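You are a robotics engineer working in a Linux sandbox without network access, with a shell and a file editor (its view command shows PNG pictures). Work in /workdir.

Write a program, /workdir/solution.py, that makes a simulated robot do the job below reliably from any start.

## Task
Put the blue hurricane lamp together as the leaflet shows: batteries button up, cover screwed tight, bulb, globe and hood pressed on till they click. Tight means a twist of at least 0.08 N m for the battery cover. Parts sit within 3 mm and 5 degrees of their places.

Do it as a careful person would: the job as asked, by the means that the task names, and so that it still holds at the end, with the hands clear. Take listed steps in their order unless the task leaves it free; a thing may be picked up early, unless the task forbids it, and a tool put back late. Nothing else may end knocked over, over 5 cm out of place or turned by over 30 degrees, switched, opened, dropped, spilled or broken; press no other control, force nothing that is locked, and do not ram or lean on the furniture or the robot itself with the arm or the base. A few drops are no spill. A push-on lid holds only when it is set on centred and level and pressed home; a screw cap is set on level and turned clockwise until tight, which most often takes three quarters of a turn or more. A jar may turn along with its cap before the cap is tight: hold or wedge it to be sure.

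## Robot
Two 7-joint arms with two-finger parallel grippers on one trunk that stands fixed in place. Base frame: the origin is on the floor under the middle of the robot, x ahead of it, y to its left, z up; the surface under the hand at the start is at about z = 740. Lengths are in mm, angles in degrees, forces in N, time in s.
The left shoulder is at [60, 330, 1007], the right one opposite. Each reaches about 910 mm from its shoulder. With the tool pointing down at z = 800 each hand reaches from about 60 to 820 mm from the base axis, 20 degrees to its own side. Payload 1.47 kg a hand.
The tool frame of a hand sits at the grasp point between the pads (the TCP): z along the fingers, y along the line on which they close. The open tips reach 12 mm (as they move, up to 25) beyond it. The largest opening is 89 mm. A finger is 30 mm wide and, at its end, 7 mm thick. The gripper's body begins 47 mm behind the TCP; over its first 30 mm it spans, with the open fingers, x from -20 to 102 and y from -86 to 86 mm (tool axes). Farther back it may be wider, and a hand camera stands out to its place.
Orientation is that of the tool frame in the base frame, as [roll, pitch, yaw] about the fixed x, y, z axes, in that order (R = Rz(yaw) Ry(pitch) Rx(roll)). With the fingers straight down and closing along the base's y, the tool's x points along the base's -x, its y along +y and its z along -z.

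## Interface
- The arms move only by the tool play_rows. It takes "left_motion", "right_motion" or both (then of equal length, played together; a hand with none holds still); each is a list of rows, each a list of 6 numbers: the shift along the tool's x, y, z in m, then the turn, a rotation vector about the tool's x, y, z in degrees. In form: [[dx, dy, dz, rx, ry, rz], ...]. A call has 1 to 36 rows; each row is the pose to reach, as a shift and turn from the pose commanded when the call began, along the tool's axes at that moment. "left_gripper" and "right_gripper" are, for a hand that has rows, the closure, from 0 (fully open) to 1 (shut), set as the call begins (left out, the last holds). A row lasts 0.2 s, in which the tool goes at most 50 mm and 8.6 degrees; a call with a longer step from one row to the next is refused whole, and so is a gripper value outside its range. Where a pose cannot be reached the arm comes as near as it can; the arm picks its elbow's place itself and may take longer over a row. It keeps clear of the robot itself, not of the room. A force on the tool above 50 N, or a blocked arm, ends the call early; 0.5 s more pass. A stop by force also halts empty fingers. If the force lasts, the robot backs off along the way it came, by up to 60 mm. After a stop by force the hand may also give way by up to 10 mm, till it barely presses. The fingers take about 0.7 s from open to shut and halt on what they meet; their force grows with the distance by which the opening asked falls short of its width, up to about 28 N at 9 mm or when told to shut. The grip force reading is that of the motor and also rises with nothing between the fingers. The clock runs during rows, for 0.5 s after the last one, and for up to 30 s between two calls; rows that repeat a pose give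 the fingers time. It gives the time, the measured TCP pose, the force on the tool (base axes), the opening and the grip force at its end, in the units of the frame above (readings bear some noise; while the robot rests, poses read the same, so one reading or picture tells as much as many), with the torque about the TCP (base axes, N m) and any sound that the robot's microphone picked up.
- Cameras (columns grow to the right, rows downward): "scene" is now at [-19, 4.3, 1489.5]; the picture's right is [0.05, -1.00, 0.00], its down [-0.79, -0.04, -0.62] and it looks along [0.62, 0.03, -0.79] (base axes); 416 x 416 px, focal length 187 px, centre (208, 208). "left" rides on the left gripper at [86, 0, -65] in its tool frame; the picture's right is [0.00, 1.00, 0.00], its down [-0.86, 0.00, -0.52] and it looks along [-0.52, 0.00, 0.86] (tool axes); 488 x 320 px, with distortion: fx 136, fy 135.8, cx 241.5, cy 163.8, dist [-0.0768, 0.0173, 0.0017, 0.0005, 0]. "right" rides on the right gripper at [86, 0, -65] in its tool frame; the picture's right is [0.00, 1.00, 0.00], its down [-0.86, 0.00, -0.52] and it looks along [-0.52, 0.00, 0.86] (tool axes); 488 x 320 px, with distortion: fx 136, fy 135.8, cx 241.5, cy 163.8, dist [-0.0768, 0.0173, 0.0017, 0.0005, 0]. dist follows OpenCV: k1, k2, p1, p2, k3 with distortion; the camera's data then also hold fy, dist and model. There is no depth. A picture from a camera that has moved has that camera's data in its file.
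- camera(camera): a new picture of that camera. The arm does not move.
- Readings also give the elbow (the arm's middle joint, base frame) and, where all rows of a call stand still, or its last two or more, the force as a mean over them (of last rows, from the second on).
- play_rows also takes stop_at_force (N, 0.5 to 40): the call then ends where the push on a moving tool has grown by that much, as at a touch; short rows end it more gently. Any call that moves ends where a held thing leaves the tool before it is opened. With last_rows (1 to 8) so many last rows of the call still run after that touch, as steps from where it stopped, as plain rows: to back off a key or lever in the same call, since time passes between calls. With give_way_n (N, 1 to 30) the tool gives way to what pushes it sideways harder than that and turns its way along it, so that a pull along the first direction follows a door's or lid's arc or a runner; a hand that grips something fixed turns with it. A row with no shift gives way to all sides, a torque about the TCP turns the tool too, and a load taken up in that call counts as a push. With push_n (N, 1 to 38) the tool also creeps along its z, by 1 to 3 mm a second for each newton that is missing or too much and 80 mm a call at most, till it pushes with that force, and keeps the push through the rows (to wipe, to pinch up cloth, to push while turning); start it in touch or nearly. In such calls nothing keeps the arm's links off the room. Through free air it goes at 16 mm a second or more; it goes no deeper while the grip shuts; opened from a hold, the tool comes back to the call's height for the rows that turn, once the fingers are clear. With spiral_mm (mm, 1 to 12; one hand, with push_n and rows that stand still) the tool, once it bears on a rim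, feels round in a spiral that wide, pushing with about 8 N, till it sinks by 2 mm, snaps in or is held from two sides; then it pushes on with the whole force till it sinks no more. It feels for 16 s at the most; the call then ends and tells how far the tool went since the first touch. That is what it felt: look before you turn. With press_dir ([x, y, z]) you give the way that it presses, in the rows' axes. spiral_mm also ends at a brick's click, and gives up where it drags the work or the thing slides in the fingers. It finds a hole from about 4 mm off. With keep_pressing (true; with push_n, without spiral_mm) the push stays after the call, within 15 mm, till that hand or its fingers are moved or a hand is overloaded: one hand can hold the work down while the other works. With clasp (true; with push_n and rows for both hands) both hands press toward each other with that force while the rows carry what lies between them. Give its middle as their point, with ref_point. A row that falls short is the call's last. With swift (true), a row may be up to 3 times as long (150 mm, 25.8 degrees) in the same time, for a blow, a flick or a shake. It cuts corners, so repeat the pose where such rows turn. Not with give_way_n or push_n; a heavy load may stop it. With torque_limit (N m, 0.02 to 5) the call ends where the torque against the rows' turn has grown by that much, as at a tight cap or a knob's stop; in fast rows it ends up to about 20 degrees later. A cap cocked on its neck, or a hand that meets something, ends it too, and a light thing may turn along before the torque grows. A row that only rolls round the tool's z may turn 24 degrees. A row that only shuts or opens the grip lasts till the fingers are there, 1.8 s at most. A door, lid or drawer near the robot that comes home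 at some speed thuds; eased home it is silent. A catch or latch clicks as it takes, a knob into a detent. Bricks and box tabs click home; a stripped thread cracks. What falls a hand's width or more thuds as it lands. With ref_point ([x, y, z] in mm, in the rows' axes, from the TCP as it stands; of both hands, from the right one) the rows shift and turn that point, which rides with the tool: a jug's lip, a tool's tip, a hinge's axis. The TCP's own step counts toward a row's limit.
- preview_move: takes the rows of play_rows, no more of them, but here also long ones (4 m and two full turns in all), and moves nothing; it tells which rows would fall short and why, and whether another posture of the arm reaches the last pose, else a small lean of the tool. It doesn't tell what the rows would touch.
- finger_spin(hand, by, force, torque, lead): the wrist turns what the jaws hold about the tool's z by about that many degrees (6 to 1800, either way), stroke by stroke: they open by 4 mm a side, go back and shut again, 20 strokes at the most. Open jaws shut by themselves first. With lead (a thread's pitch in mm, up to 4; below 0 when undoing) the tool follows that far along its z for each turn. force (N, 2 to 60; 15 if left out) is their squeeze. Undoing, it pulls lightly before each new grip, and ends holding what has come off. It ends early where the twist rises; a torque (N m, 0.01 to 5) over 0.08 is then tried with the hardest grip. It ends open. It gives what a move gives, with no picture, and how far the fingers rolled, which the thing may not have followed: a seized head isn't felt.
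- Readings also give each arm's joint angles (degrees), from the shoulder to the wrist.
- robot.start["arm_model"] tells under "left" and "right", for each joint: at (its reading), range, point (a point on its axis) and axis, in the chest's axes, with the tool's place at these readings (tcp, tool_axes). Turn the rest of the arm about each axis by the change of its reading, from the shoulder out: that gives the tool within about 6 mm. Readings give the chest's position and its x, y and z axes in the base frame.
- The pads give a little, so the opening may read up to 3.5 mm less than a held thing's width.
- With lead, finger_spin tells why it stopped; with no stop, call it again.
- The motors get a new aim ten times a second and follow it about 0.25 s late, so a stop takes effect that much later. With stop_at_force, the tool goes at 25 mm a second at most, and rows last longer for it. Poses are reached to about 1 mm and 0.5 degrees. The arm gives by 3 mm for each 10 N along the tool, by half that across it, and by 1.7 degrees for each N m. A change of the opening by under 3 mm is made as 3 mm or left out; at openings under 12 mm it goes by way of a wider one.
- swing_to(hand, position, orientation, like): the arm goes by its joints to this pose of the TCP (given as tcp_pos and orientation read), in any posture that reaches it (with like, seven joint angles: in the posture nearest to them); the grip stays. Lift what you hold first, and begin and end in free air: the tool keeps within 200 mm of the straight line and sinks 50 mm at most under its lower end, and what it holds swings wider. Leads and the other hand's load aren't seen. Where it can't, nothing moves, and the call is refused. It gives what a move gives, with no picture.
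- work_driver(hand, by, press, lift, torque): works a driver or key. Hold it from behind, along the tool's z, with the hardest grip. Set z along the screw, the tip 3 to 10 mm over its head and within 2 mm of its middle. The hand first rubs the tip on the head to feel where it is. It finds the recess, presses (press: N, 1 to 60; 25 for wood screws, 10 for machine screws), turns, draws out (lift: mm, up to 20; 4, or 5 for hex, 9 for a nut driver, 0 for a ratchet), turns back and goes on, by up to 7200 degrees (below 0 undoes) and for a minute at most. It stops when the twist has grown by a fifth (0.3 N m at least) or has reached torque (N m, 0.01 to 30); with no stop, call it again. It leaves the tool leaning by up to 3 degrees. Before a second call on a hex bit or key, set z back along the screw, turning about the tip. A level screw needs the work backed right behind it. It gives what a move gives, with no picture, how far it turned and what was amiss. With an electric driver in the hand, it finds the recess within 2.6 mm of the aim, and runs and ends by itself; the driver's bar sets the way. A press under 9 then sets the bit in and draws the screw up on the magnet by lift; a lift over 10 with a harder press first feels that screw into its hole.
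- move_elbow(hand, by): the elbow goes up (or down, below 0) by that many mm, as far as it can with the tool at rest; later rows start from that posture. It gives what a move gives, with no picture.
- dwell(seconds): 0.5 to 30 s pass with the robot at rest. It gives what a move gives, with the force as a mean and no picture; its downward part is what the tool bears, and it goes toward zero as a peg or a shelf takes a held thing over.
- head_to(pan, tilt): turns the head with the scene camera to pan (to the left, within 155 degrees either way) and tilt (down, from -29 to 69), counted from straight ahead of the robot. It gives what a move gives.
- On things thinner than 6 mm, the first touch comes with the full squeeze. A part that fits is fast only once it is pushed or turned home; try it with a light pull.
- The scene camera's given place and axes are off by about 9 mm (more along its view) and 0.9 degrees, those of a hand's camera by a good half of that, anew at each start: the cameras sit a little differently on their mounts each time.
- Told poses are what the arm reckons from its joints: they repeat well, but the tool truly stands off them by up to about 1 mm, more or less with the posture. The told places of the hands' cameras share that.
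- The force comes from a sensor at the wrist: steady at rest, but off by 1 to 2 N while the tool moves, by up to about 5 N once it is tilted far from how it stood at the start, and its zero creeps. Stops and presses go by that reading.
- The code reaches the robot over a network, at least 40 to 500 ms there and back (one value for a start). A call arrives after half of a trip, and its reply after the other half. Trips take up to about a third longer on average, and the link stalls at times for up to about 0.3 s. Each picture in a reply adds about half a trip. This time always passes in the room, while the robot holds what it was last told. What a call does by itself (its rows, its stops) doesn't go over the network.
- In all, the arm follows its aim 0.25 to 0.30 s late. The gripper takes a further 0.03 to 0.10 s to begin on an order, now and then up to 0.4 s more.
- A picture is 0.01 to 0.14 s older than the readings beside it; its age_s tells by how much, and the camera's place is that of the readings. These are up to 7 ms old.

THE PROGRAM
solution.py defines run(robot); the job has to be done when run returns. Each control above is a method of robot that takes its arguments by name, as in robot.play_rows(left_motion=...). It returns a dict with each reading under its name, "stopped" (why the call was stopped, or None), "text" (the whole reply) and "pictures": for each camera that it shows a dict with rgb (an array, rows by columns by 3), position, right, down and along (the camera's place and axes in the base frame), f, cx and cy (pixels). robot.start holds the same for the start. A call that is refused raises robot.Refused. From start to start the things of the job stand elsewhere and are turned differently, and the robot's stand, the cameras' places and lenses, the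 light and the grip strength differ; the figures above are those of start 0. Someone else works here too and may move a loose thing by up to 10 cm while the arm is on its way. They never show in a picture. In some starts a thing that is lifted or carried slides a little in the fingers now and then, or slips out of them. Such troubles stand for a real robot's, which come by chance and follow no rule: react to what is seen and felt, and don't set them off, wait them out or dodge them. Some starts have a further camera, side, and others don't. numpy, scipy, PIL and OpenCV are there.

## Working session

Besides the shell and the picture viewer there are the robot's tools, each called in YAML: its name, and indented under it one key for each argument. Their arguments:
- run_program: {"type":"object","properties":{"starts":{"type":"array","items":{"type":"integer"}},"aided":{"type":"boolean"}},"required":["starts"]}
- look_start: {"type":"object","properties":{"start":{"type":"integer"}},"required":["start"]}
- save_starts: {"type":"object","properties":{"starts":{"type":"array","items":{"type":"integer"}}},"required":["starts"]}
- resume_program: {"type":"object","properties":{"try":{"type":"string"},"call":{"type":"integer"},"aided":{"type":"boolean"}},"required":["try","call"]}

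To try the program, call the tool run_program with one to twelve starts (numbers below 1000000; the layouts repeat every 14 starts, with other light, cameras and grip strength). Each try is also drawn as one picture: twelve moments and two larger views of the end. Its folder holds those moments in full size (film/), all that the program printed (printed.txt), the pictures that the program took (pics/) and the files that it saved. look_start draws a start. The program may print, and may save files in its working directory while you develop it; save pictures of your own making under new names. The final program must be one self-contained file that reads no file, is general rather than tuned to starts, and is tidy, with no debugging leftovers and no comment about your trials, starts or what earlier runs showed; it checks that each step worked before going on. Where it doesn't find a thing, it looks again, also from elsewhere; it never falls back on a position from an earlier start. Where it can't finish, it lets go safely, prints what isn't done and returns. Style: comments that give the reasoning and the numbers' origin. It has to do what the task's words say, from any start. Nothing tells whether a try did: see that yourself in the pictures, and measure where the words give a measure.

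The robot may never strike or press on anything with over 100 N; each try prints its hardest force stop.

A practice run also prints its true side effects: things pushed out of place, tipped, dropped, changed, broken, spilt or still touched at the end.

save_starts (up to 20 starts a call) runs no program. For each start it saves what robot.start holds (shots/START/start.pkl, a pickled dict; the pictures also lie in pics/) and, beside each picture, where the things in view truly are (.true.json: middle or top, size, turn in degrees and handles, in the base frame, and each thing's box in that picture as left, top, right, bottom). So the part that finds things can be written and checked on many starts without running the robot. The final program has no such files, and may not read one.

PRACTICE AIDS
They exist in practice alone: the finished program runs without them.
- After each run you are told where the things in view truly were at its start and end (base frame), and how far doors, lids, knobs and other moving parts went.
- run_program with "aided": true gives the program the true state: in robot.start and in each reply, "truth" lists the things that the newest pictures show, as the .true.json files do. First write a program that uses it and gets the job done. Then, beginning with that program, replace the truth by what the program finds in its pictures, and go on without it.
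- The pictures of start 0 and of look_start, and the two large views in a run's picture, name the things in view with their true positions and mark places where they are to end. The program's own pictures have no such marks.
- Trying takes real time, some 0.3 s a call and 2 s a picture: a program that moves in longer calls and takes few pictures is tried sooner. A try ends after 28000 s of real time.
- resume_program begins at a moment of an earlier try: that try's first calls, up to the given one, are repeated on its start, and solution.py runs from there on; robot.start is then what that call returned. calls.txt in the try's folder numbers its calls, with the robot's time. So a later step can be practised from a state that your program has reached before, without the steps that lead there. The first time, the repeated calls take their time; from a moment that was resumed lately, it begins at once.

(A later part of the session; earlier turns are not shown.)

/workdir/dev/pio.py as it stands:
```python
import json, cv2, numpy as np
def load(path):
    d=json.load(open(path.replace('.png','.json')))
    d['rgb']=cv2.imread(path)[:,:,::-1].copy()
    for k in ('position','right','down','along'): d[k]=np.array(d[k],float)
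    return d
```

```bash
cd /workdir && cat src/p4_arm.py src/p5_plan.py
```

```text
# ------------------------------------------------------------------------------ the arms

DOWN = np.diag([1.0, -1.0, -1.0])
GIVE = 0.6  # mm per N by which a blocked tool lags behind its aim, as measured


class Setback(Exception):
    """A step went otherwise than planned: look again and retry."""


def facing(place, camera, tilt=(0, 0, 0)):
    """A tool pose with the fingers down and the camera at this bearing, then tilted."""
    return pose(place, spin(tilt) @ spin(UP * camera) @ DOWN)


def between(start, end, step, turn):
    """Poses along the straight way from start to end, at most step mm and turn degrees apart."""
    shift, rotation = end[:3, 3] - start[:3, 3], rotvec(end[:3, :3] @ start[:3, :3].T)
    count = int(max(np.linalg.norm(shift) / step, np.linalg.norm(rotation) / turn)) + 1
    return [pose(start[:3, 3] + share * shift, spin(share * rotation) @ start[:3, :3])
            for share in np.arange(1, count + 1) / count]


class Arm:
    """One arm. Moves are reckoned from the measured pose, so no error builds up."""

    def __init__(self, robot, hand):
        self.robot, self.hand, self.readings = robot, hand, dict(robot.start)
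        self.side = 1 if hand == "left" else -1
        self.shoulder = np.array([60, 330 * self.side, 1007])
        # High up on its own side of the work, which lies a little left of the robot's middle.
        self.home = facing([380, 75 + 405 * self.side, 1090], -90 * self.side)
        self.mount = np.zeros(6)
        self.grip = None

    def read(self, name):
        return np.array(self.readings[f"{self.hand}_{name}"], float)

    @property
    def tool(self):
        turn = Rotation.from_euler("xyz", self.read("orientation"), degrees=True)
        return pose(self.read("tcp_pos"), turn.as_matrix())

    @property
    def load(self):
        return Part(self.grip.shape, self.tool @ self.grip.held)

    def call(self, control, **arguments):
        reply = getattr(self.robot, control)(**arguments)
        self.readings.update(reply)
        return reply

    def look(self):
        picture = self.call("camera", camera=self.hand)["pictures"][self.hand]
        return View(picture, self.tool, float(self.read("width")), self.mount)

    # ---- reach

    def wrist(self, tool):
        """From the shoulder to where the last joint's axis passes the one before it."""
        return tool[:3, 3] - 247 * tool[:3, 2] - self.shoulder

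    def attitude(self, tool):
        """The tool's tilt from straight down (a rotation vector) and its twist, which is 0
        with the camera facing away from the shoulder, in the middle of the last joint's range."""
        tilt = unit(np.cross(-UP, tool[:3, 2])) * lean(-tool[:3, 2])
        return tilt, wrap(bearing(spin(-tilt) @ tool[:3, 0]) - bearing(self.wrist(tool)))

    def strain(self, tool):
        """A cost that grows toward the limits of the arm, inf beyond them. By the arm's model
        the sixth joint lies 76 mm off the tool's axis and at most 649 mm from the shoulder."""
        wrist, slope = self.wrist(tool), lean(-tool[:3, 2])
        stretch = np.hypot(wrist @ tool[:3, 2], np.linalg.norm(np.cross(wrist, tool[:3, 2])) - 76)
        if stretch > 640 or slope > 65:
            return np.inf
        twist = abs(self.attitude(tool)[1])
        return ((stretch - 450) / 150) ** 4 + (twist / 120) ** 4 + (slope / 50) ** 2 \
            if twist < 155 else np.inf

    def route(self, start, goal, terrain, body):
        """The corners of a way to the goal, high enough for the body (points in the tool
        frame). Tilt and twist change evenly, so the wrist never winds through its limit."""
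        (tilt0, twist0), (tilt1, twist1) = self.attitude(start), self.attitude(goal)
        way = []
        count = int(abs(twist1 - twist0) / 45 + np.linalg.norm(goal[:3, 3] - start[:3, 3]) / 200)
        for share in np.linspace(0, 1, count + 2):
            place = start[:3, 3] + share * (goal[:3, 3] - start[:3, 3])
            tilt = tilt0 + share * (tilt1 - tilt0)
            outward = bearing(self.wrist(facing(place, 0, tilt)))
            way.append(facing(place, outward + twist0 + share * (twist1 - twist0), tilt))
        lifts = [(terrain.lift(carry(tool, body)), tool[2, 3])
                 for a, b in zip(way, way[1:]) for tool in [a, *between(a, b, 20, 8)]]
        floor = max([height + lift for lift, height in lifts if lift > 0], default=0)
        return [shifted(tool, UP * max(floor - tool[2, 3], 0)) for tool in way] + [goal]

    def rows(self, poses):
        here = inverse(self.tool)
        return {f"{self.hand}_motion": [[*(step[:3, 3] / 1000).tolist(), *rotvec(step[:3, :3]).tolist()]
                                        for step in (here @ tool for tool in poses)]}

    def can_follow(self, corners):
        try:
            return "every row is in reach" in self.robot.preview_move(**self.rows(corners))["text"]
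        except self.robot.Refused:
            return False

    # ---- moves

    def play(self, poses, **options):
        """Plays the poses as rows; tells why they were stopped, if they were."""
        reply = self.call("play_rows", **self.rows(poses), **options)
        if self.grip and self.read("width") < self.grip.width - 6:
            name, self.grip = self.grip.shape.name, None
            raise Setback(f"the {name} has slipped out of the {self.hand} hand")
        return reply["stopped"]

    def follow(self, corners):
        """Through free air, in steps well under a row's limits of 50 mm and 8.6 degrees."""
        poses = [tool for a, b in zip([self.tool, *corners], corners) for tool in between(a, b, 35, 7)]
        for first in range(0, len(poses), 30):
            stretch = poses[first:first + 30]
            stopped = self.play(between(self.tool, stretch[0], 40, 8) + stretch[1:] + stretch[-1:])
            if stopped or np.linalg.norm(self.tool[:3, 3] - stretch[-1][:3, 3]) > 12:
                raise Setback(f"the {self.hand} arm fell short ({stopped or 'out of reach'})")

    def feel(self, goal, step=5, force=5):
        """Moves toward the goal no farther than to a touch; tells whether there was one."""
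        poses = between(self.tool, goal, step, 4)
        return any(self.play(poses[first:first + 30], stop_at_force=force)
                   for first in range(0, len(poses), 30))

    def feel_round(self, push):
        """From a touch, feels for the seat in a spiral and presses straight down into it."""
        self.play([self.tool] * 2, push_n=push, spiral_mm=5, press_dir=(-self.tool[2, :3]).tolist())

    def rise(self, height):
        self.play(between(self.tool, shifted(self.tool, UP * height), 15, 7))

    def bearing_force(self):
        """The upward force on the tool at rest. Only its changes in one posture are reliable."""
        self.play([self.tool] * 2)
        return self.read("mean force")[2]

    def ease(self, free):
        """Takes the push off the work, given what the sensor read in free air; otherwise the
        hand would spring down as it opens."""
        self.rise(GIVE * np.clip(self.bearing_force() - free, 0, 30))

    def set_opening(self, width):
        self.grip = None
        self.play([self.tool], **{f"{self.hand}_gripper": 1 - width / FULL_OPENING})

    def reset_posture(self):
        """At home, brings the elbow back up: long rows leave it wherever they happen to."""
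        angles = Rotation.from_matrix(self.home[:3, :3]).as_euler("xyz", degrees=True)
        for raised in (0, 20, 40):
            try:
                return self.call("swing_to", hand=self.hand, orientation=angles.tolist(),
                                 position=(self.home[:3, 3] + UP * raised).tolist(),
                                 like=[0, 0, 0, 110, 0, 70, -90])
            except self.robot.Refused:
                continue


# ------------------------------------------------------------------------------ grips

# held is the part's frame in the tool frame, with its x on the side where the pads have
# their bulk; width is the opening on the part, opening that on the way there.
Grip = namedtuple("Grip", "shape held width opening")


def pinches(shape, width, opening, slant, height, x, inset, by_the_ends=False):
    """The two grips, with the camera on either side, in which the tool is slanted from the
    part's axis and that axis, at this height, passes the pads at x and inset from the tips."""
    rotation = spin([0, slant, 0]) @ DOWN @ spin([90 * by_the_ends, 0, 0])
    held = pose([x, 0, fingertip(width) - inset] - height * rotation[:, 2], rotation)
    return [Grip(shape, pose([0, 0, 0], spin(UP * turn)) @ held, width, opening) for turn in (0, 180)]


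def from_above(shape, width, opening, tips, slants=(0,), aside=0):
    """With the lowest corner of the 30 mm wide pads at tips over the part's foot."""
    return [grip for slant in slants for angle in [np.radians(slant)]
            for grip in pinches(shape, width, opening, slant,
                                tips + 12 * np.cos(angle) + 15 * np.sin(angle), -aside, 12)]


def from_the_side(shape, width, opening, depth, heights, by_the_ends=False):
    """With the pads' foremost corner at depth beyond the axis; heights maps slants to where
    they pinch. By the ends, the fingers close along the axis instead of across it."""
    grips = []
    for slant, height in heights.items():
        sine, cosine = np.sin(np.radians(slant)), np.cos(np.radians(slant))
        # The more the tool leans, the nearer the pinch comes to that corner.
        x = -12 * cosine
        inset = (depth - (15 - abs(x)) * abs(cosine)) / sine
        grips += pinches(shape, width, opening, slant, height, x, inset, by_the_ends)
    return grips


# seat: the height of the part's foot over the lamp's when it is home; rim: that at which it
# lands if it misses. grips serve to put it on; spares only to move or turn it on the table.
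# A lying part is taken at a slant of 50 degrees, so that the hand leans by 40 degrees on the
# table and by 50 over the lamp, and needs no second grip to stand it up.
Step = namedtuple("Step", "shape seat rim grips spares")
# The wells leave 5 mm between batteries, so the fingers pass the others 4 mm farther out.
BATTERY_IN = Step(BATTERY, 7, 40, from_above(BATTERY, 32.8, 48, 40, aside=4),
                  from_above(BATTERY, 32.8, 48, 30, [25])
                  + from_the_side(BATTERY, 32.8, 48, 13, {50: 45, 70: 30, 90: 30, 110: 30, 130: 15}))
# The cover is too wide for the hand: it is held by its socket, over the ring round that.
COVER_ON = Step(COVER, 30, 40, from_above(COVER, 31, 48, 52), from_above(COVER, 31, 48, 51, [20]))
BULB_ON = Step(BULB, 84.5, 96,
               from_the_side(BULB, 22.5, 40, 9, {50: 36}) + from_above(BULB, 22.5, 40, 24),
               from_the_side(BULB, 22.5, 40, 9, dict.fromkeys([70, 90, 110, 130], 34))
               + from_the_side(BULB, 22, 40, 9, dict.fromkeys([50, 70, 90, 110, 130], 20))
               + from_the_side(BULB, 51, 66, 9, dict.fromkeys(range(60, 121, 15), 25.5), True))
GLOBE_ON = Step(GLOBE, 73.5, 80,
                from_the_side(GLOBE, 58, 78, 16, {50: 59}) + from_above(GLOBE, 58, 78, 52, [0, 20]),
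                from_the_side(GLOBE, 58, 78, 16, {70: 45, 90: 42, 110: 40, 130: 26}))
HOOD_ON = Step(HOOD, 151, 158, from_above(HOOD, 33.4, 50, 24, [0, 25]), [])
LEAFLET = [BATTERY_IN] * 3 + [COVER_ON, BULB_ON, GLOBE_ON, HOOD_ON]


def turns(frame):
    """A round part's frame in all its equivalent turns about its axis."""
    return [frame @ pose([0, 0, 0], spin(UP * angle)) for angle in range(0, 360, 15)]


def body(grip):
    """The hand with a part in it, as points in the tool frame."""
    return np.vstack([hand_points(grip.width), carry(grip.held, grip.shape.hull)])


def above(tool, terrain, points):
    """The tool raised straight up until the points are free to travel."""
    return shifted(tool, UP * max(terrain.lift(carry(tool, points)), 0))


# ------------------------------------------------------------------------------ planning

# One way to have the hand at a part: its cost, the part's frame and the tool's pose.
Hold = namedtuple("Hold", "cost frame tool")
Errand = namedtuple("Errand", "cost arm part grip pick put")


def holds(arm, grip, frames, terrain):
    """The cheapest ways for the arm to hold a part at one of these frames."""
    hand = np.vstack([hand_points(grip.width), hand_points(grip.opening)])
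    found = []
    for frame in frames:
        tool = frame @ inverse(grip.held)
        cost = arm.strain(tool)
        if cost < np.inf:
            cost = max(cost, arm.strain(shifted(tool, 70 * UP))) + terrain.crowding(carry(tool, hand))
            found.append(Hold(cost, frame, tool))
    return sorted((hold for hold in found if hold.cost < np.inf), key=lambda hold: hold.cost)


def feasible(arm, stops, terrain):
    """Whether the robot itself says that the arm can go down to each (tool pose, body) in
    turn, and on a little, since the last look shifts a pose by some millimetres."""
    corners = [arm.tool]
    for tool, points in stops:
        hover = shifted(tool, UP * max(terrain.lift(carry(tool, points)), 70))
        outward = 5 * unit(arm.wrist(tool) * (1, 1, 0))
        corners += arm.route(corners[-1], hover, terrain, points) + [shifted(tool, outward), hover]
    return arm.can_follow(corners[1:])
```

```bash
cd /workdir && cat src/p6_job.py dev/hooks.py build.py
```

```text
# ------------------------------------------------------------------------------ the job

# Nothing on the table is taller than the leaflet (265 mm), so this is safe before any look.
UNSEEN = np.full(CELLS.shape[:2], TABLE + 270)
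# How freely a part may sit otherwise in the hand than it was last known to (tool axes):
# the jaws centre and square it, but it can slide and swivel between the pads.
IN_HAND = np.array([3, 0.3, 3, 0.5, 4, 0.5])
# Where each hand looks from: x, y from the middle of the work toward its side, and twist.
VANTAGES = [(540, 230, 90), (610, 80, 0), (510, 0, -80), (560, 160, -130)]
SETBACKS_PER_STEP = 6


class Job:
    def __init__(self, robot):
        self.arms = [Arm(robot, "left"), Arm(robot, "right")]
        self.to_do = list(LEAFLET)
        self.wells = [pose(well, spin(UP * bearing(well))) for well in WELLS]
        self.lamp, self.loose = Part(BASE, np.eye(4)), []
        self.relief, self.table = UNSEEN, None
        self.calibrated = self.surveyed = False
        self.setbacks = 0

    @property
    def parts(self):
        return [self.lamp, *self.loose]

    @property
    def holder(self):
        return next((arm for arm in self.arms if arm.grip), None)

    def terrain(self, without=None):
        return Terrain(self.relief, [part for part in self.parts if part is not without])

    def travel(self, arm, goal, terrain=None):
        points = body(arm.grip) if arm.grip else hand_points(round(float(arm.read("width"))))
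        arm.follow(arm.route(arm.tool, goal, terrain or self.terrain(), points))

    def go_home(self, arm):
        self.travel(arm, arm.home)
        if not arm.grip:
            arm.reset_posture()

    # ---- finding things

    def tour(self, arm, lap):
        """Pictures of the table from above; each further lap takes them from elsewhere."""
        views, terrain = [], Terrain(UNSEEN, [])
        points = body(arm.grip) if arm.grip else hand_points(FULL_OPENING)
        for x, y, twist in VANTAGES:
            place = np.array([x - 70 * lap, 90 + y * arm.side, 1060])
            camera = bearing(place - arm.shoulder) + twist * arm.side * (-1) ** lap
            # The camera looks 31 degrees off the fingers; the tilt takes back some of that.
            goal = above(facing(place, camera, spin(UP * camera) @ [0, -10, 0]), terrain, points)
            way = arm.route(arm.tool, goal, terrain, points)
            if arm.can_follow(way):
                arm.follow(way)
                views.append(arm.look())
                if arm.grip:
                    views[-1].free[views[-1].cover([arm.load])] = 0
        self.go_home(arm)
        return views

    def calibrate(self, views):
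        """Finds how the cameras sit on their mounts from the three large blue parts, which
        must come out at the same places on the table in all pictures."""
        mounts, marks = [arm.mount for arm in self.arms], []
        for mount in mounts:
            mount[:] = 0
        for shape in (BASE, COVER, HOOD):
            marks += [part for part in guesses(views, shape, marks, slack=5) if apart(part, marks)][:1]
        fit(views, marks, reaches=(10, 8, 8, 6, 6, 4, 4, 3), mounts=mounts)
        for view in views:
            view.mask_hand()

    def survey(self):
        """Finds the lamp, the loose parts and what else is on the table."""
        for arm in self.arms:
            if self.table is None:
                arm.reset_posture()
            else:
                self.go_home(arm)
        wanted = Counter(step.shape for step in self.to_do[bool(self.holder):])
        views = []
        for lap in range(3):
            for arm in self.arms:
                views += self.tour(arm, lap)
            if not self.calibrated:
                self.calibrate(views)
            table = table_top(views)
            lamps = find(views, self.lamp.shape, 1, [], table)
            found = list(lamps)
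            # The large and the colourful first: they then explain part of the pictures.
            for shape in (COVER, HOOD, BATTERY, GLOBE, BULB):
                if wanted[shape]:
                    found += find(views, shape, wanted[shape], found, table)
            if lamps and len(found) == 1 + wanted.total():
                break
        if not lamps:
            raise Setback("the lamp's base is not to be seen")
        fit(views, found, reaches=(3, 2, 2),
            mounts=[] if self.calibrated else [arm.mount for arm in self.arms])
        self.lamp, *self.loose = found
        self.table, self.relief = table, survey_relief(views, table, found)
        self.calibrated = self.surveyed = True

    def check_surroundings(self, view, known):
        """Any part close by and in plain view has to be where it was last seen."""
        for part in self.parts:
            sight = part.middle - view.frame[:3, 3]
            if np.linalg.norm(sight) < 300 and view.shows(part.hull, view.project(part.hull)).all():
                edges = view.edges(part, known)
                if len(edges.points) > 30 and view.scan(edges, SHIFTS[4:-4, 4:-4]).max() < 0.25:
                    raise Setback(f"the {part.shape.name} is no longer where it was")

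    def sight(self, arm, part=None):
        """Corrects the place of a part on the table, and that of the one in the hand, from
        one picture: the camera's own error is then the same for both."""
        view, load = arm.look(), arm.load if arm.grip else None
        targets = [target for target in (part, load) if target]
        others = [other for other in self.parts if other is not part]
        fit([view], targets, others, reaches=(9, 6, 4, 3, 2),
            play={load: (arm.tool[:3, :3], IN_HAND)})
        if load:
            arm.grip = arm.grip._replace(held=inverse(arm.tool) @ load.frame)
        if part and agreement([view], part, targets + others) < 0.45:
            raise Setback(f"the {part.shape.name} is no longer where it was")
        self.check_surroundings(view, targets + others)

    # ---- choosing what to do

    def best_first(self, options):
        """By cost; after setbacks with some chance in it, so as not to repeat the same try."""
        chance = np.random.default_rng(self.setbacks).random(len(options)) * self.setbacks
        return [options[k] for k in np.argsort([option.cost for option in options] + chance)][:20]

    def seats(self, step):
        if step.shape is BATTERY:
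            return [self.lamp.frame @ well for well in self.wells]
        return turns(shifted(self.lamp.frame, UP * step.seat))

    def deliveries(self, step):
        """Each arm and grip that can put the part on the lamp, with its best ways to do so."""
        terrain = self.terrain(without=self.lamp)
        return [(arm, grip, puts) for arm in self.arms for grip in step.grips
                if (puts := holds(arm, grip, self.seats(step), terrain)[:4])]

    def direct(self, part, deliveries, terrain):
        return [Errand(pick.cost + put.cost, arm, part, grip, pick, put)
                for arm, grip, puts in deliveries
                for pick in holds(arm, grip, turns(part.frame), terrain)[:4] for put in puts]

    def stopovers(self, step, terrain):
        """Ways for the part to rest on bare table where both arms reach well, each with the
        cost of going on from there. Failing a way on, more upright counts as progress."""
        shape, deliveries, found = step.shape, self.deliveries(step), []
        room = ndimage.distance_transform_edt(self.table & (terrain.levels[0] <= TABLE)) * CELL
        merit = np.minimum(room, 90) - 0.4 * np.linalg.norm(CELLS - (500, 20), axis=-1)
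        merit[room < np.hypot(shape.radius, shape.height / 2) + 10] = -np.inf
        for _ in range(4):
            place = CELLS.reshape(-1, 2)[merit.argmax()]
            if merit.max() == -np.inf:
                break
            merit[np.linalg.norm(CELLS - place, axis=-1) < 70] = -np.inf
            for tilt, headings in shape.rests:
                # Nothing is stood on its head, nor the bulb on its pin.
                for heading in headings[::2] if tilt < 180 and (tilt or shape is not BULB) else ():
                    part = Part.resting(shape, place, heading, tilt)
                    costs = [errand.cost for errand in self.direct(part, deliveries, terrain)]
                    found.append((min(costs, default=100 + tilt), part))
        return found

    def set_downs(self, arm, grip, stopovers, terrain):
        return [hold._replace(cost=hold.cost + onward) for onward, part in stopovers
                for hold in holds(arm, grip, turns(part.frame), terrain)[:1]]

    def indirect(self, part, step, terrain):
        stopovers, found = self.stopovers(step, terrain), []
        for arm, grip in itertools.product(self.arms, step.grips + step.spares):
            if picks := holds(arm, grip, turns(part.frame), terrain)[:2]:
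                puts = sorted(self.set_downs(arm, grip, stopovers, terrain), key=lambda put: put.cost)
                found += [Errand(pick.cost + put.cost, arm, part, grip, pick, put)
                          for pick in picks for put in puts[:2]]
        return found

    def choose(self, step):
        """What to fetch and how: straight to the lamp if possible, else to a stopover, from
        where the other hand or a better grip takes it on."""
        parts = [(part, self.terrain(without=part)) for part in self.loose if part.shape is step.shape]
        if not parts:
            raise Setback(f"the {step.shape.name} is not to be seen")
        whole, deliveries = self.terrain(), self.deliveries(step)
        for straight in (True, False):
            options = [errand for part, terrain in parts
                       for errand in (self.direct(part, deliveries, terrain) if straight
                                      else self.indirect(part, step, terrain))]
            for errand in self.best_first(options):
                if feasible(errand.arm, [(errand.pick.tool, hand_points(errand.grip.opening)),
                                         (errand.put.tool, body(errand.grip))], whole):
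                    return errand
        raise Setback(f"neither hand can take the {step.shape.name} as it lies")

    def first_feasible(self, arm, options):
        terrain = self.terrain()
        return next((hold for hold in self.best_first(options)
                     if feasible(arm, [(hold.tool, body(arm.grip))], terrain)), None)

    # ---- handling

    def pick_up(self, errand):
        _, arm, part, grip, pick, _ = errand
        in_part, terrain = inverse(part.frame) @ pick.tool, self.terrain()
        arm.set_opening(grip.opening)
        hover = above(pick.tool, terrain, hand_points(grip.opening))
        self.travel(arm, hover)
        self.sight(arm, part)
        goal = part.frame @ in_part
        arm.follow([shifted(goal, UP * (hover[2, 3] - goal[2, 3]))])
        # The fingers pass the part on both sides: any touch on the way down is a surprise.
        if arm.feel(goal) and arm.tool[2, 3] > goal[2, 3] + 2.5:
            raise Setback(f"the fingers met something on the way down to the {part.shape.name}")
        arm.set_opening(0)
        if abs(arm.read("width") - grip.width) > 4:
            arm.set_opening(grip.opening)
            raise Setback(f"the {arm.hand} hand has missed the {part.shape.name}")
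        self.loose.remove(part)
        arm.grip = grip._replace(width=round(float(arm.read("width")), 1))
        arm.rise(40)

    def let_go(self, arm, free):
        arm.ease(free)
        part, opening = arm.load, arm.grip.opening
        arm.set_opening(opening)
        return part

    def set_down(self, arm, step):
        """Puts what the hand holds on bare table."""
        terrain = self.terrain()
        put = self.first_feasible(
            arm, self.set_downs(arm, arm.grip, self.stopovers(step, terrain), terrain))
        if put is None:
            raise Setback(f"there is no place to set the {step.shape.name} down")
        self.travel(arm, above(put.tool, terrain, body(arm.grip)))
        self.sight(arm)
        goal = put.frame @ inverse(arm.grip.held)
        arm.follow([shifted(goal, UP * (arm.tool[2, 3] - goal[2, 3]))])
        free = arm.bearing_force()
        if not arm.feel(shifted(goal, 8 * UP)):
            arm.feel(shifted(goal, -5 * UP), step=1.5, force=3)
        if arm.tool[2, 3] > goal[2, 3] + 6:
            raise Setback(f"something is in the way of the {step.shape.name}")
        part = self.let_go(arm, free)
        self.loose.append(Part.resting(part.shape, part.middle, bearing(put.frame[:3, 2]),
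                                       lean(put.frame[:3, 2])))

    # ---- putting on

    def gap(self, arm, step):
        """How far the part in the hand still is above its seat."""
        return arm.load.frame[2, 3] - TABLE - step.seat

    def land(self, arm, step, seat):
        """Lines the part up over its seat (a frame in the lamp's) and lowers it to a touch.
        Returns the force reading in free air."""
        def tool(height):
            return shifted(self.lamp.frame @ seat @ inverse(arm.grip.held), UP * (height - step.seat))

        terrain = self.terrain()
        self.travel(arm, above(tool(step.rim + 60), terrain, body(arm.grip)))
        self.sight(arm, self.lamp)
        arm.follow([tool(arm.load.frame[2, 3] - TABLE)])
        if not arm.feel(tool(step.rim + 12)):
            # From this near, the picture is good to half a millimetre.
            self.sight(arm, self.lamp)
            arm.follow([tool(step.rim + 8)])
        free = arm.bearing_force()
        arm.feel(tool(step.seat - 4), step=2, force=4)
        return free

    def slide_in(self, arm, step, free):
        """A battery sinks freely; if it has landed on its well's rim, it feels for the well."""
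        if self.gap(arm, step) > 5:
            arm.feel_round(10)
            arm.feel(shifted(arm.tool, -UP * (self.gap(arm, step) + 4)), step=2, force=6)
        return self.gap(arm, step) < 5

    def screw_on(self, arm, step, free):
        """The thread has a pitch of 4 mm and takes two turns, so a level cover lands 8 mm
        high. The twist asked is about twice the 0.08 N m required, and half of what would
        turn the loaded base on the table."""
        if abs(self.gap(arm, step) - 8) > 3:
            return False
        arm.ease(free + 2)
        start = arm.tool[2, 3]
        for _ in range(2):
            reply = arm.call("finger_spin", hand=arm.hand, by=900, force=30, torque=0.15, lead=4)
            if reply["stopped"]:
                break
        return "twist" in (reply["stopped"] or "") and start - arm.tool[2, 3] > 5

    def press_on(self, arm, step, free):
        """The latches take about 16 N. A light pull then shows whether one has caught: a
        loose part comes along, a latched one holds the hand back by some 5 N."""
        if self.gap(arm, step) > step.rim - step.seat + 6:
            return False
        arm.feel_round(24)
        arm.ease(free)
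        resting = arm.bearing_force()
        arm.rise(4)
        fast = resting - arm.bearing_force() > 2.5
        arm.rise(-4)
        return fast and self.gap(arm, step) < 4

    def put_on(self, arm, step, frame):
        seat = inverse(self.lamp.frame) @ frame
        fasten = {BATTERY: self.slide_in, COVER: self.screw_on}.get(step.shape, self.press_on)
        for _ in range(3):
            free = self.land(arm, step, seat)
            if fasten(arm, step, free):
                break
            print(f"The {step.shape.name} has not gone home; lining it up again.")
        else:
            raise Setback(f"the {step.shape.name} won't go home")
        self.let_go(arm, free)
        self.lamp.shape = self.lamp.shape.joined(step.shape, seat[:3, 3])
        self.wells = [well for well in self.wells if np.linalg.norm(well[:3, 3] - seat[:3, 3]) > 5]
        self.to_do.pop(0)
        self.setbacks = 0

    def advance(self):
        """One errand toward the next step of the leaflet."""
        step = self.to_do[0]
        if not self.surveyed:
            self.survey()
        if not self.holder:
            self.pick_up(self.choose(step))
        arm = self.holder
        # A grip that is none of the step's own may still do, but only these are known to
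        # keep the hand clear of the lamp.
        put = None
        if any(abs(inverse(grip.held) @ arm.grip.held - np.eye(4))[:3, :3].max() < 0.3
               for grip in step.grips):
            put = self.first_feasible(
                arm, holds(arm, arm.grip, self.seats(step), self.terrain(without=self.lamp)))
        if put:
            self.put_on(arm, step, put.frame)
        else:
            self.set_down(arm, step)
        self.go_home(arm)


def run(robot):
    job = Job(robot)
    while job.to_do and job.setbacks <= SETBACKS_PER_STEP:
        try:
            job.advance()
        except (Setback, robot.Refused) as trouble:
            print(f"Setback: {trouble}.")
            job.setbacks += 1
            job.surveyed = False
    if job.to_do:
        print("Not done:", ", ".join(step.shape.name for step in job.to_do))
    else:
        print("The lamp is put together.")
# ---- dev logging
import time, traceback, pickle, builtins
np.set_printoptions(precision=1,suppress=True,linewidth=220)
LOG=[]; STATE=dict(n=0,truth=[],pics=0,clock=0)
def log(*a):
    LOG.append(' '.join(map(str,a)))
    with open('log.txt','a') as f: f.write(LOG[-1]+'\n')
def print(*a): log('PRINT',*a); builtins.print(f"[{STATE['n']}]",*a)
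_call=Arm.call
def call(self,control,**k):
    t0=time.time()
    try: r=_call(self,control,**k)
    except self.robot.Refused as e: log('REFUSED',control,e); raise
    STATE['n']+=1; STATE['clock']=r.get('clock',STATE['clock'])
    if r.get('truth') and control=='camera': STATE['truth']=r['truth']
    extra=[l for l in r['text'].split('\n') if not l.startswith(('clock','left_','right_','chest','head','left joints','right joints'))] if control!='camera' else ''
    o={a:(b if not a.endswith('motion') else len(b)) for a,b in k.items() if a not in('hand','like','position','orientation','press_dir','camera')}
    log(f"#{STATE['n']} {STATE['clock']} {self.hand[0]} {control} {list(o.values())} at {self.tool[:3,3]} F {self.read('contact_force')} w {self.read('width')} j {self.read('joint angles').round().astype(int)} el {self.read('elbow')[2]:.0f}",extra or '')
    return r
Arm.call=call
_cf=Arm.can_follow
def can_follow(self,c):
    try: t=self.robot.preview_move(**self.rows(c))['text']
    except self.robot.Refused as e: t='REFUSED '+str(e)
    STATE['n']+=1
    log('  preview',self.hand,len(c),t[:200]); return 'every row is in reach' in t
Arm.can_follow=can_follow
def _draw(v,parts,others,name):
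    im=cv2.resize((255*(v.colour.clip(0,255)/255.)**.75).astype(np.uint8)[:,:,::-1],None,fx=2,fy=2,interpolation=cv2.INTER_CUBIC)
    for p in parts:
        for q in (v.edges(p,[*parts,*others]).pixels+.5)*2-.5: cv2.circle(im,(int(q[0]*8),int(q[1]*8)),4,(0,0,255),-1,cv2.LINE_AA,3)
    cv2.imwrite(name,im)
_look=Arm.look
def look(self):
    v=_look(self); STATE['view']=v; v.n=STATE['n']; return v
Arm.look=look
def _tr(p):
    c=[t for t in STATE['truth'] if p.shape.name in t['name'] and 'holder' not in t['name'] and (p.shape.name!='battery' or 'yellow' in t['name'])]
    if not c: return ''
    m=carry(p.frame,[0,0,20]) if p.shape.name=='base' else p.middle
    t=min(c,key=lambda t:np.linalg.norm(np.array(t['centre'])-m)); return f"err {m-t['centre']} tilt {t['tilt']}/{lean(p.axis):.0f}"
_sight=Job.sight
def sight(self,arm,part=None):
    f0=part.frame.copy() if part else None; h0=arm.grip.held.copy() if arm.grip else None
    STATE.setdefault('dump',[]).append(dict(n=STATE['n']+1,hand=arm.hand,mount=arm.mount.copy(),width=float(arm.read('width')),tool=arm.tool,held=h0,load=arm.grip and arm.grip.shape.name,part=None if part is None else self.parts.index(part),parts=[(p.shape.name,p.frame.copy()) for p in self.parts],todo=len(self.to_do),wells=[w.copy() for w in self.wells]))
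    try: return _sight(self,arm,part)
    finally:
        v=STATE['view']; ts=[t for t in (part,arm.load if arm.grip else None) if t]; o=[p for p in self.parts if p is not part]
        if part: log(f"  sight {part.shape.name} moved {part.frame[:3,3]-f0[:3,3]} {rotvec(part.frame[:3,:3]@f0[:3,:3].T)[2]:.1f} agree {agreement([v],part,ts+o):.2f}",_tr(part))
        if arm.grip: d=arm.grip.held; log(f"  held {arm.grip.shape.name} moved {d[:3,3]-h0[:3,3]} {rotvec(d[:3,:3]@h0[:3,:3].T)} agree {agreement([v],ts[-1],ts+o):.2f}",_tr(ts[-1]))
        _draw(v,ts,o,f"fit_{STATE['n']:03d}.jpg")
Job.sight=sight
_survey=Job.survey
def survey(self):
    t0=time.process_time(); _survey(self)
    log('SURVEY',f'{time.process_time()-t0:.0f}s cpu',[a.mount for a in self.arms])
    for p in self.parts: log('   ',p.shape.name,p.middle,f'tilt {lean(p.axis):.0f} head {bearing(p.axis):.0f}')
    h=self.terrain().levels[0]; f=cv2.applyColorMap(((h-TABLE).clip(0,255)).astype(np.uint8),cv2.COLORMAP_TURBO); f[self.table&(h<=TABLE)]=90
    cv2.imwrite(f"map_{STATE['n']:03d}.png",f[::-1,::-1])
    pickle.dump(dict(relief=self.relief,table=self.table,parts=[(p.shape.name,p.frame) for p in self.parts],mounts=[a.mount for a in self.arms]),open(f"survey_{STATE['n']:03d}.pkl",'wb'))
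Job.survey=survey
_choose=Job.choose
def choose(self,step):
    t0=time.process_time(); e=_choose(self,step)
    log(f"CHOOSE {step.shape.name} {e.arm.hand} grip {[g is e.grip for g in step.grips+step.spares].index(True)} cost {e.pick.cost:.1f}+{e.put.cost:.1f} pick {e.pick.tool[:3,3]} tw {e.arm.attitude(e.pick.tool)[1]:.0f} put {e.put.tool[:3,3]} tw {e.arm.attitude(e.put.tool)[1]:.0f} {time.process_time()-t0:.1f}s")
    return e
Job.choose=choose
for _n in ('slide_in','screw_on','press_on'):
    def _w(f,_n=_n):
        def g(self,arm,step,*a):
            g0=self.gap(arm,step); r=f(self,arm,step,*a); log(f"FASTEN {step.shape.name} gap {g0:.1f} -> {self.gap(arm,step) if arm.grip else 0:.1f} {r}"); return r
        return g
    setattr(Job,_n,_w(getattr(Job,_n)))
_run=run
def run(robot):
    t0=time.time()
    try: _run(robot)
    except Exception: log(traceback.format_exc()); raise
    finally:
        pickle.dump(STATE.get('dump',[]),open('sights.pkl','wb')); builtins.print(f"{STATE['n']} calls, clock {STATE['clock']}, real {time.time()-t0:.0f}s")
import glob, sys
src=''.join(open(f).read() for f in sorted(glob.glob('/workdir/src/p*.py')))
if 'final' not in sys.argv:
    src+='\n\n'+open('/workdir/dev/hooks.py').read()
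    for a in sys.argv[1:]: src+='\n'+open(a).read()
open('/workdir/solution.py','w').write(src); compile(src,'solution.py','exec'); print(src.count('\n'),'lines')
```

```bash
cd /workdir && ls runs/022*/ | head -80; ls runs/022*/pics | wc -l; grep -v "play_rows\|swing_to\|preview\|camera\|^    " runs/022*/log.txt | cut -c1-220 | head -120; cat dev/data.py
```

```text
calls.txt
film
film.png
fit_035.jpg
fit_042.jpg
fit_045.jpg
fit_057.jpg
fit_064.jpg
fit_067.jpg
fit_079.jpg
fit_086.jpg
fit_089.jpg
fit_101.jpg
fit_138.jpg
fit_175.jpg
fit_212.jpg
fit_249.jpg
fit_286.jpg
fit_323.jpg
fit_330.jpg
fit_333.jpg
fit_348.jpg
fit_355.jpg
fit_358.jpg
fit_378.jpg
fit_385.jpg
fit_388.jpg
fit_408.jpg
fit_415.jpg
fit_418.jpg
log.txt
map_031.png
map_134.png
map_171.png
map_208.png
map_245.png
map_282.png
map_319.png
pics
printed.txt
sights.pkl
solution.py
survey_031.pkl
survey_134.pkl
survey_171.pkl
survey_208.pkl
survey_245.pkl
survey_282.pkl
survey_319.pkl
172
SURVEY 11s cpu [array([-1.9,  1.8,  3.9, -0.1,  0.2, -1.1]), array([-3.6,  0.6, -1.2, -0.1,  0.1, -0.2])]
CHOOSE battery left grip 1 cost 0.0+0.0 pick [623.2 340.7 804.5] tw -1 put [509.   63.1 811.5] tw 36 0.2s
  sight battery moved [-0.4 -2.4  0. ] 0.1 agree 0.73 err [-0.2 -0.7 -0.2] tilt 0/0
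  sight base moved [1.2 0.5 0. ] 0.2 agree 0.82 err [0.9 0.1 0. ] tilt 0/0
  held battery moved [ 1.7 -0.1 -1.6] [ 0.2 -0.3  0. ] agree 0.76 err [ 0.3 -0.5  0.3] tilt 0/0
  sight base moved [-0.4 -0.3  0. ] -0.2 agree 0.78 err [ 0.5 -0.2  0. ] tilt 0/0
  held battery moved [ 1.   0.  -0.4] [-0.   1.1 -0. ] agree 0.77 err [1.1 0.  0.6] tilt 0/1
FASTEN battery gap 2.4 -> 2.4 True
CHOOSE battery left grip 0 cost 0.1+0.0 pick [491.3 260.  804.5] tw -6 put [550.5  44.7 811.5] tw -24 0.2s
  sight battery moved [ 0.4 -1.2  0. ] -0.2 agree 0.74 err [-1.2 -0.2 -0.2] tilt 0/0
  sight base moved [-0.3  0.6  0. ] -0.2 agree 0.76 err [0.2 0.5 0. ] tilt 0/0
  held battery moved [ 1.  -0.  -1.1] [ 0.3  0.5 -0. ] agree 0.71 err [ 0.2 -0.5  0.8] tilt 0/1
  sight base moved [-0.1 -0.7  0. ] 0.7 agree 0.75 err [ 0.1 -0.3  0. ] tilt 0/0
  held battery moved [1.2 0.  2.1] [-0.   1.9 -0. ] agree 0.63 err [ 0.2  0.3 -2. ] tilt 0/2
FASTEN battery gap 0.1 -> 0.1 True
CHOOSE battery right grip 0 cost 1.3+0.5 pick [349.9 279.6 804.5] tw 40 put [545.7  89.4 811.5] tw 25 0.1s
  sight battery moved [ 4.6 -2.5  0. ] 0.6 agree 0.72 err [ 2.6 -1.7 -0.2] tilt 0/0
  sight base moved [ 0.5 -1.1  0. ] -1.3 agree 0.79 err [ 0.5 -1.4  0. ] tilt 0/0
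  held battery moved [ 1.3 -0.2 -2.1] [ 0.6  0.6 -0. ] agree 0.71 err [ 1.3 -1.3  0.8] tilt 1/1
  sight base moved [-0.5  0.3  0. ] -0.6 agree 0.76 err [ 0.  -1.1  0. ] tilt 0/0
  held battery moved [ 0.4 -0.1  0.7] [ 0.4  0.4 -0. ] agree 0.70 err [ 1.1 -1.4  0.5] tilt 0/1
FASTEN battery gap 1.6 -> 1.6 True
CHOOSE cover left grip 1 cost 0.1+0.0 pick [ 467.6 -113.7  816.6] tw 2 put [535.   64.9 846.6] tw 3 0.1s
  sight cover moved [0.3 1.  0. ] -1.1 agree 0.44 err [-0.1 -0.7  0. ] tilt 0/0
PRINT Setback: the cover is no longer where it was.
SURVEY 9s cpu [array([-1.9,  1.8,  3.9, -0.1,  0.2, -1.1]), array([-3.6,  0.6, -1.2, -0.1,  0.1, -0.2])]
CHOOSE cover left grip 0 cost 0.1+0.0 pick [ 467.6 -113.7  816.6] tw 17 put [534.4  65.7 846.6] tw -11 0.1s
  sight cover moved [0.7 0.9 0. ] -1.4 agree 0.44 err [ 0.4 -0.8  0. ] tilt 0/0
PRINT Setback: the cover is no longer where it was.
SURVEY 9s cpu [array([-1.9,  1.8,  3.9, -0.1,  0.2, -1.1]), array([-3.6,  0.6, -1.2, -0.1,  0.1, -0.2])]
CHOOSE cover left grip 0 cost 0.1+0.0 pick [ 467.5 -113.6  816.6] tw -13 put [534.4  65.7 846.6] tw -26 0.1s
  sight cover moved [-0.   0.8  0. ] -1.5 agree 0.43 err [-0.5 -0.8  0. ] tilt 0/0
PRINT Setback: the cover is no longer where it was.
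SURVEY 8s cpu [array([-1.9,  1.8,  3.9, -0.1,  0.2, -1.1]), array([-3.6,  0.6, -1.2, -0.1,  0.1, -0.2])]
CHOOSE cover left grip 1 cost 0.1+0.0 pick [ 467.5 -113.7  816.6] tw -13 put [534.3  65.6 846.6] tw 4 0.1s
  sight cover moved [-0.2  0.7  0. ] -1.1 agree 0.42 err [-0.7 -1.   0. ] tilt 0/0
PRINT Setback: the cover is no longer where it was.
SURVEY 5s cpu [array([-1.9,  1.8,  3.9, -0.1,  0.2, -1.1]), array([-3.6,  0.6, -1.2, -0.1,  0.1, -0.2])]
CHOOSE cover left grip 0 cost 0.1+0.0 pick [ 467.5 -113.7  816.6] tw 2 put [534.4  65.6 846.6] tw -26 0.1s
  sight cover moved [0.3 0.9 0. ] -2.1 agree 0.42 err [-0.2 -0.8  0. ] tilt 0/0
PRINT Setback: the cover is no longer where it was.
SURVEY 5s cpu [array([-1.9,  1.8,  3.9, -0.1,  0.2, -1.1]), array([-3.6,  0.6, -1.2, -0.1,  0.1, -0.2])]
CHOOSE cover left grip 1 cost 0.1+0.0 pick [ 467.4 -113.7  816.6] tw -28 put [534.4  65.6 846.6] tw -26 0.1s
  sight cover moved [-0.4  0.8  0. ] -1.3 agree 0.45 err [-1.  -0.9  0. ] tilt 0/0
PRINT Setback: the cover is no longer where it was.
SURVEY 5s cpu [array([-1.9,  1.8,  3.9, -0.1,  0.2, -1.1]), array([-3.6,  0.6, -1.2, -0.1,  0.1, -0.2])]
CHOOSE cover left grip 0 cost 0.1+0.0 pick [ 467.4 -113.7  816.6] tw -28 put [534.3  65.7 846.6] tw 4 0.1s
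  sight cover moved [-0.5  0.8  0. ] -1.6 agree 0.46 err [-1.  -0.9  0. ] tilt 0/0
  sight base moved [0.6 1.7 0. ] -4.8 agree 0.80 err [-0.1  1.4  0. ] tilt 0/0
  held cover moved [ 1.1 -0.1 -1.9] [ 0.3  0.1 -0. ] agree 0.72 err [0.5 1.7 2.4] tilt 1/0
  sight base moved [ 0.3 -0.   0. ] -0.3 agree 0.83 err [0.2 1.4 0. ] tilt 0/0
  held cover moved [ 1.  -0.  -0.2] [ 0.1  1.2 -0. ] agree 0.68 err [1.2 2.  2.9] tilt 0/1
#339 779.6 l finger_spin [900, 30, 0.15, 4] at [531.1  65.1 846.7] F [-0.7  1.3  0.5] w 47.6 j [  8  23  23 110  -9  49 -35] el 1258 ['fingers rolled: 729.0', 'strokes: 6', 'stopped: the twist at the wrist rose to the to
FASTEN cover gap 10.6 -> 2.3 True
CHOOSE bulb right grip 0 cost 0.6+1.4 pick [405.7 125.6 771.6] tw -41 put [518.1  77.3 867. ] tw 90 0.1s
  sight bulb moved [ 3.3 -4.1  0. ] -3.2 agree 0.72 err [ 1.1 -2.9  0.2] tilt 88/88
  sight base moved [-4.8 -3.   0. ] 3.0 agree 0.60 err [-0.6  0.3  0. ] tilt 0/0
  held bulb moved [-0.8 -0.1  2. ] [ 0.1  1.4 -0.1] agree 0.30 err [ 4.4 -2.8 -0.8] tilt 5/1
  sight base moved [ 1.  -0.3  0. ] 13.7 agree 0.63 err [ 0.5 -0.   0. ] tilt 0/0
  held bulb moved [ 2.2 -0.1 -1. ] [ 0.1 -1.7 -0.1] agree 0.30 err [ 0.9 -0.5 -2.4] tilt 6/2
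FASTEN bulb gap 0.3 -> -0.9 True
CHOOSE globe left grip 0 cost 2.9+1.1 pick [592.1 201.9 778.5] tw 109 put [536.2  72.7 870.7] tw 71 0.1s
  sight globe moved [ 1.9 -1.3  0. ] 0.1 agree 0.86 err [ 2.2 -0.6 -0. ] tilt 90/90
  sight base moved [1.7 2.1 0. ] 0.2 agree 0.68 err [1.2 3.1 0. ] tilt 0/0
  held globe moved [ 5.7 -0.1 -3.5] [ 0.1  4.5 -0.1] agree 0.46 err [ 0.3  0.5 -1.7] tilt 1/5
  sight base moved [0.1 0.  0. ] -0.6 agree 0.59 err [1.3 3.1 0. ] tilt 0/0
  held globe moved [-2.3 -0.   0.1] [ 0.  -3.4 -0. ] agree 0.54 err [0.9 2.2 0.1] tilt 5/4
FASTEN globe gap 6.9 -> 0.1 True
CHOOSE hood right grip 3 cost 0.3+0.3 pick [ 666.6 -110.4  792.5] tw -6 put [529.6  62.3 943.5] tw 8 0.1s
  sight hood moved [ 0.6 -1.4  0. ] 0.1 agree 0.84 err [ 1.2 -2.4  0.5] tilt 0/0
  sight base moved [ 0.1 -2.9 -0. ] 0.0 agree 0.69 err [0.4 1.3 0. ] tilt 0/0
  held hood moved [ 0.2  0.4 -3.7] [-0.4 -1.5 -0.2] agree 0.70 err [ 0.5 -0.5  4. ] tilt 1/1
  sight base moved [ 1.2 -0.7 -0. ] 0.0 agree 0.71 err [1.6 0.5 0. ] tilt 0/0
  held hood moved [ 0.2  0.4 -0.6] [-0.6  0.2 -0.3] agree 0.72 err [ 1.1 -1.2  3.8] tilt 1/1
FASTEN hood gap 12.0 -> 3.8 True
PRINT The lamp is put together.
import glob, json, re, sys, time, numpy as np, cv2
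sys.path.insert(0,'/workdir/dev')
from pio import load
ns={}
for f in sorted(glob.glob('/workdir/src/p[123]*.py')): exec(compile(open(f).read(),f,'exec'),globals())
np.set_printoptions(precision=2,suppress=True,linewidth=200)
CAM=pose([86,0,-65],spin(rotvec(np.array([[0,1,0],unit([-.856,0,-.517]),unit([-.517,0,.856])]).T)))
def mkview(path,mount,width=88.8):
    pic=load(path); axes=np.transpose([pic[k] for k in('right','down','along')])
    tool=pose(pic['position'],spin(rotvec(axes)))@inverse(CAM)
    v=View(pic,tool,width,mount); v.name=path.split('/')[-1][:-4]; v.rgb=pic['rgb']; return v
def survey(n):
    d=glob.glob(f'/workdir/runs/02[01]_start{n}')[0]; mounts=dict(left=np.zeros(6),right=np.zeros(6))
    fs=[f for f in sorted(glob.glob(d+'/pics/*.png')) if int(f.split('/')[-1][:3])>2]
    return [mkview(f,mounts[f.split('_')[-1][:-4]]) for f in fs],mounts
SH={'lamp base':BASE,'yellow battery':BATTERY,'battery cover':COVER,'lamp bulb':BULB,'lamp globe':GLOBE,'lamp hood':HOOD}
def truth(n):
    out={}
    for f in glob.glob(f'/workdir/shots/{n%14}/pics/*.true.json')+glob.glob(f'/workdir/shots/{n%14+14}/pics/*.true.json'):
        t=json.load(open(f)); t=t.get('things',t) if isinstance(t,dict) else t
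        for o in t:
            if o['name'] in SH: out[o['name'],round(o['centre'][0]/5),round(o['centre'][1]/5)]=o
    return list(out.values())
def draw(v,parts,sc=2,others=()):
    im=(255*(v.rgb/255.)**.75).astype(np.uint8)[:,:,::-1].copy(); im[np.isfinite(v.free)]=im[np.isfinite(v.free)]*np.array([.8,1,.8])+[0,20,0]
    im=cv2.resize(im,None,fx=sc,fy=sc,interpolation=cv2.INTER_CUBIC)
    for p in parts:
        e=v.edges(p,[*parts,*others])
        for q in (e.pixels+.5)*sc-.5: im[int(np.clip(q[1]+.5,0,im.shape[0]-1)),int(np.clip(q[0]+.5,0,im.shape[1]-1))]=(0,0,255)
    cv2.putText(im,v.name,(3,12),0,.4,(0,255,255)); return im
def sheet(ims,cols,out='/workdir/view/a.png'):
    ims=list(ims)
    while len(ims)%cols: ims.append(ims[0]*0)
    cv2.imwrite(out,np.vstack([np.hstack(ims[i:i+cols]) for i in range(0,len(ims),cols)]))
```

```bash
cd /workdir && ls runs/022*/pics | grep png | head -100 | tr '\n' ' '; cat dev/pio.py; head -c 1500 runs/022*/calls.txt; cat runs/022*/pics/$(ls runs/022*/pics | grep json | sed -n 30p) | head -c 1500
```

```text
000_left.png 000_right.png 000_scene.png 008_left.png 012_left.png 016_left.png 019_left.png 026_right.png 030_right.png 034_right.png 037_right.png 046_left.png 055_left.png 058_left.png 074_left.png 082_left.png 086_left.png 101_right.png 109_right.png 112_right.png 126_left.png 136_left.png 139_left.png 142_left.png 146_left.png 152_right.png 155_right.png 158_right.png 162_right.png 169_left.png 178_left.png 181_left.png 185_left.png 188_left.png 194_right.png 197_right.png 200_right.png 203_right.png 211_left.png 219_left.png 223_left.png 226_left.png 229_left.png 235_right.png 238_right.png 241_right.png 244_right.png 251_left.png 260_left.png 263_left.png 266_left.png 270_left.png 275_right.png 278_right.png 281_right.png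 285_right.png 291_left.png 300_left.png 303_left.png 306_left.png 309_left.png 315_right.png 318_right.png 321_right.png 324_right.png 331_left.png 340_left.png 343_left.png 346_left.png 349_left.png 354_right.png 357_right.png 361_right.png 364_right.png 370_left.png 378_left.png 381_left.png 397_right.png 404_right.png 407_right.png 428_left.png 436_left.png 439_left.png 460_right.png 467_right.png 470_right.png import json, cv2, numpy as np
def load(path):
    d=json.load(open(path.replace('.png','.json')))
    d['rgb']=cv2.imread(path)[:,:,::-1].copy()
    for k in ('position','right','down','along'): d[k]=np.array(d[k],float)
    return d
1 2.6 s swing_to
2 4.7 s swing_to
3 5.0 s preview_move
4 12.1 s play_rows
5 13.4 s play_rows
6 13.8 s camera
7 14.3 s preview_move
8 19.2 s play_rows
9 19.5 s camera
10 20.0 s preview_move
11 24.4 s play_rows
12 24.8 s camera
13 25.3 s preview_move
14 27.9 s play_rows
15 28.3 s camera
16 31.9 s play_rows
17 34.1 s swing_to
18 34.5 s preview_move
19 40.8 s play_rows
20 41.1 s camera
21 41.6 s preview_move
22 46.0 s play_rows
23 46.3 s camera
24 46.9 s preview_move
25 51.3 s play_rows
26 51.6 s camera
27 52.1 s preview_move
28 54.8 s play_rows
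29 55.1 s camera
30 59.1 s play_rows
31 63.1 s swing_to
32 74.3 s preview_move
33 75.7 s play_rows
34 80.2 s play_rows
35 80.6 s camera
36 82.1 s play_rows
37 84.5 s play_rows
38 85.9 s play_rows
39 87.3 s play_rows
40 87.7 s preview_move
41 91.2 s play_rows
42 91.5 s camera
43 93.0 s play_rows
44 96.0 s play_rows
45 96.3 s camera
46 97.8 s play_rows
47 99.0 s play_rows
48 104.3 s play_rows
49 105.6 s play_rows
50 106.6 s play_rows
51 107.9 s play_rows
52 113.2 s play_rows
53 114.5 s swing_to
54 115.0 s preview_move
55 116.1 s play_rows
56 120.5 s play_rows
57 120.9 s camera
58 122.3 s play_rows
59 124.8 s play_rows
60 126.3 s play_rows
61 127.8 s play_rows
62 128.1 s preview_move
63 131.4 s play_rows
64 131.7 s camera
65 133.2 s play_rows
66 136.0 s play_rows
67 136.3 s camera
68 137.8 s play_rows
69 139.1 s play_rows
70 144.5 s play_rows
71 145.8 s play_rows
72 146.8 s play_rows
73 148.0 s play_rows
74 153.4 s play_rows
75 154.6 s swing{"position": [540.1, -156.7, 912.1], "right": [-0.5062, -0.8624, 0.006], "down": [-0.7347, 0.4348, 0.5207], "along": [-0.4517, 0.2592, -0.8538], "f": 136.0, "cx": 241.5, "cy": 163.8, "fy": 135.8, "dist": [-0.0768, 0.0173, 0.0017, 0.0005, 0], "model": "radial", "age_s": 0.111}
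```

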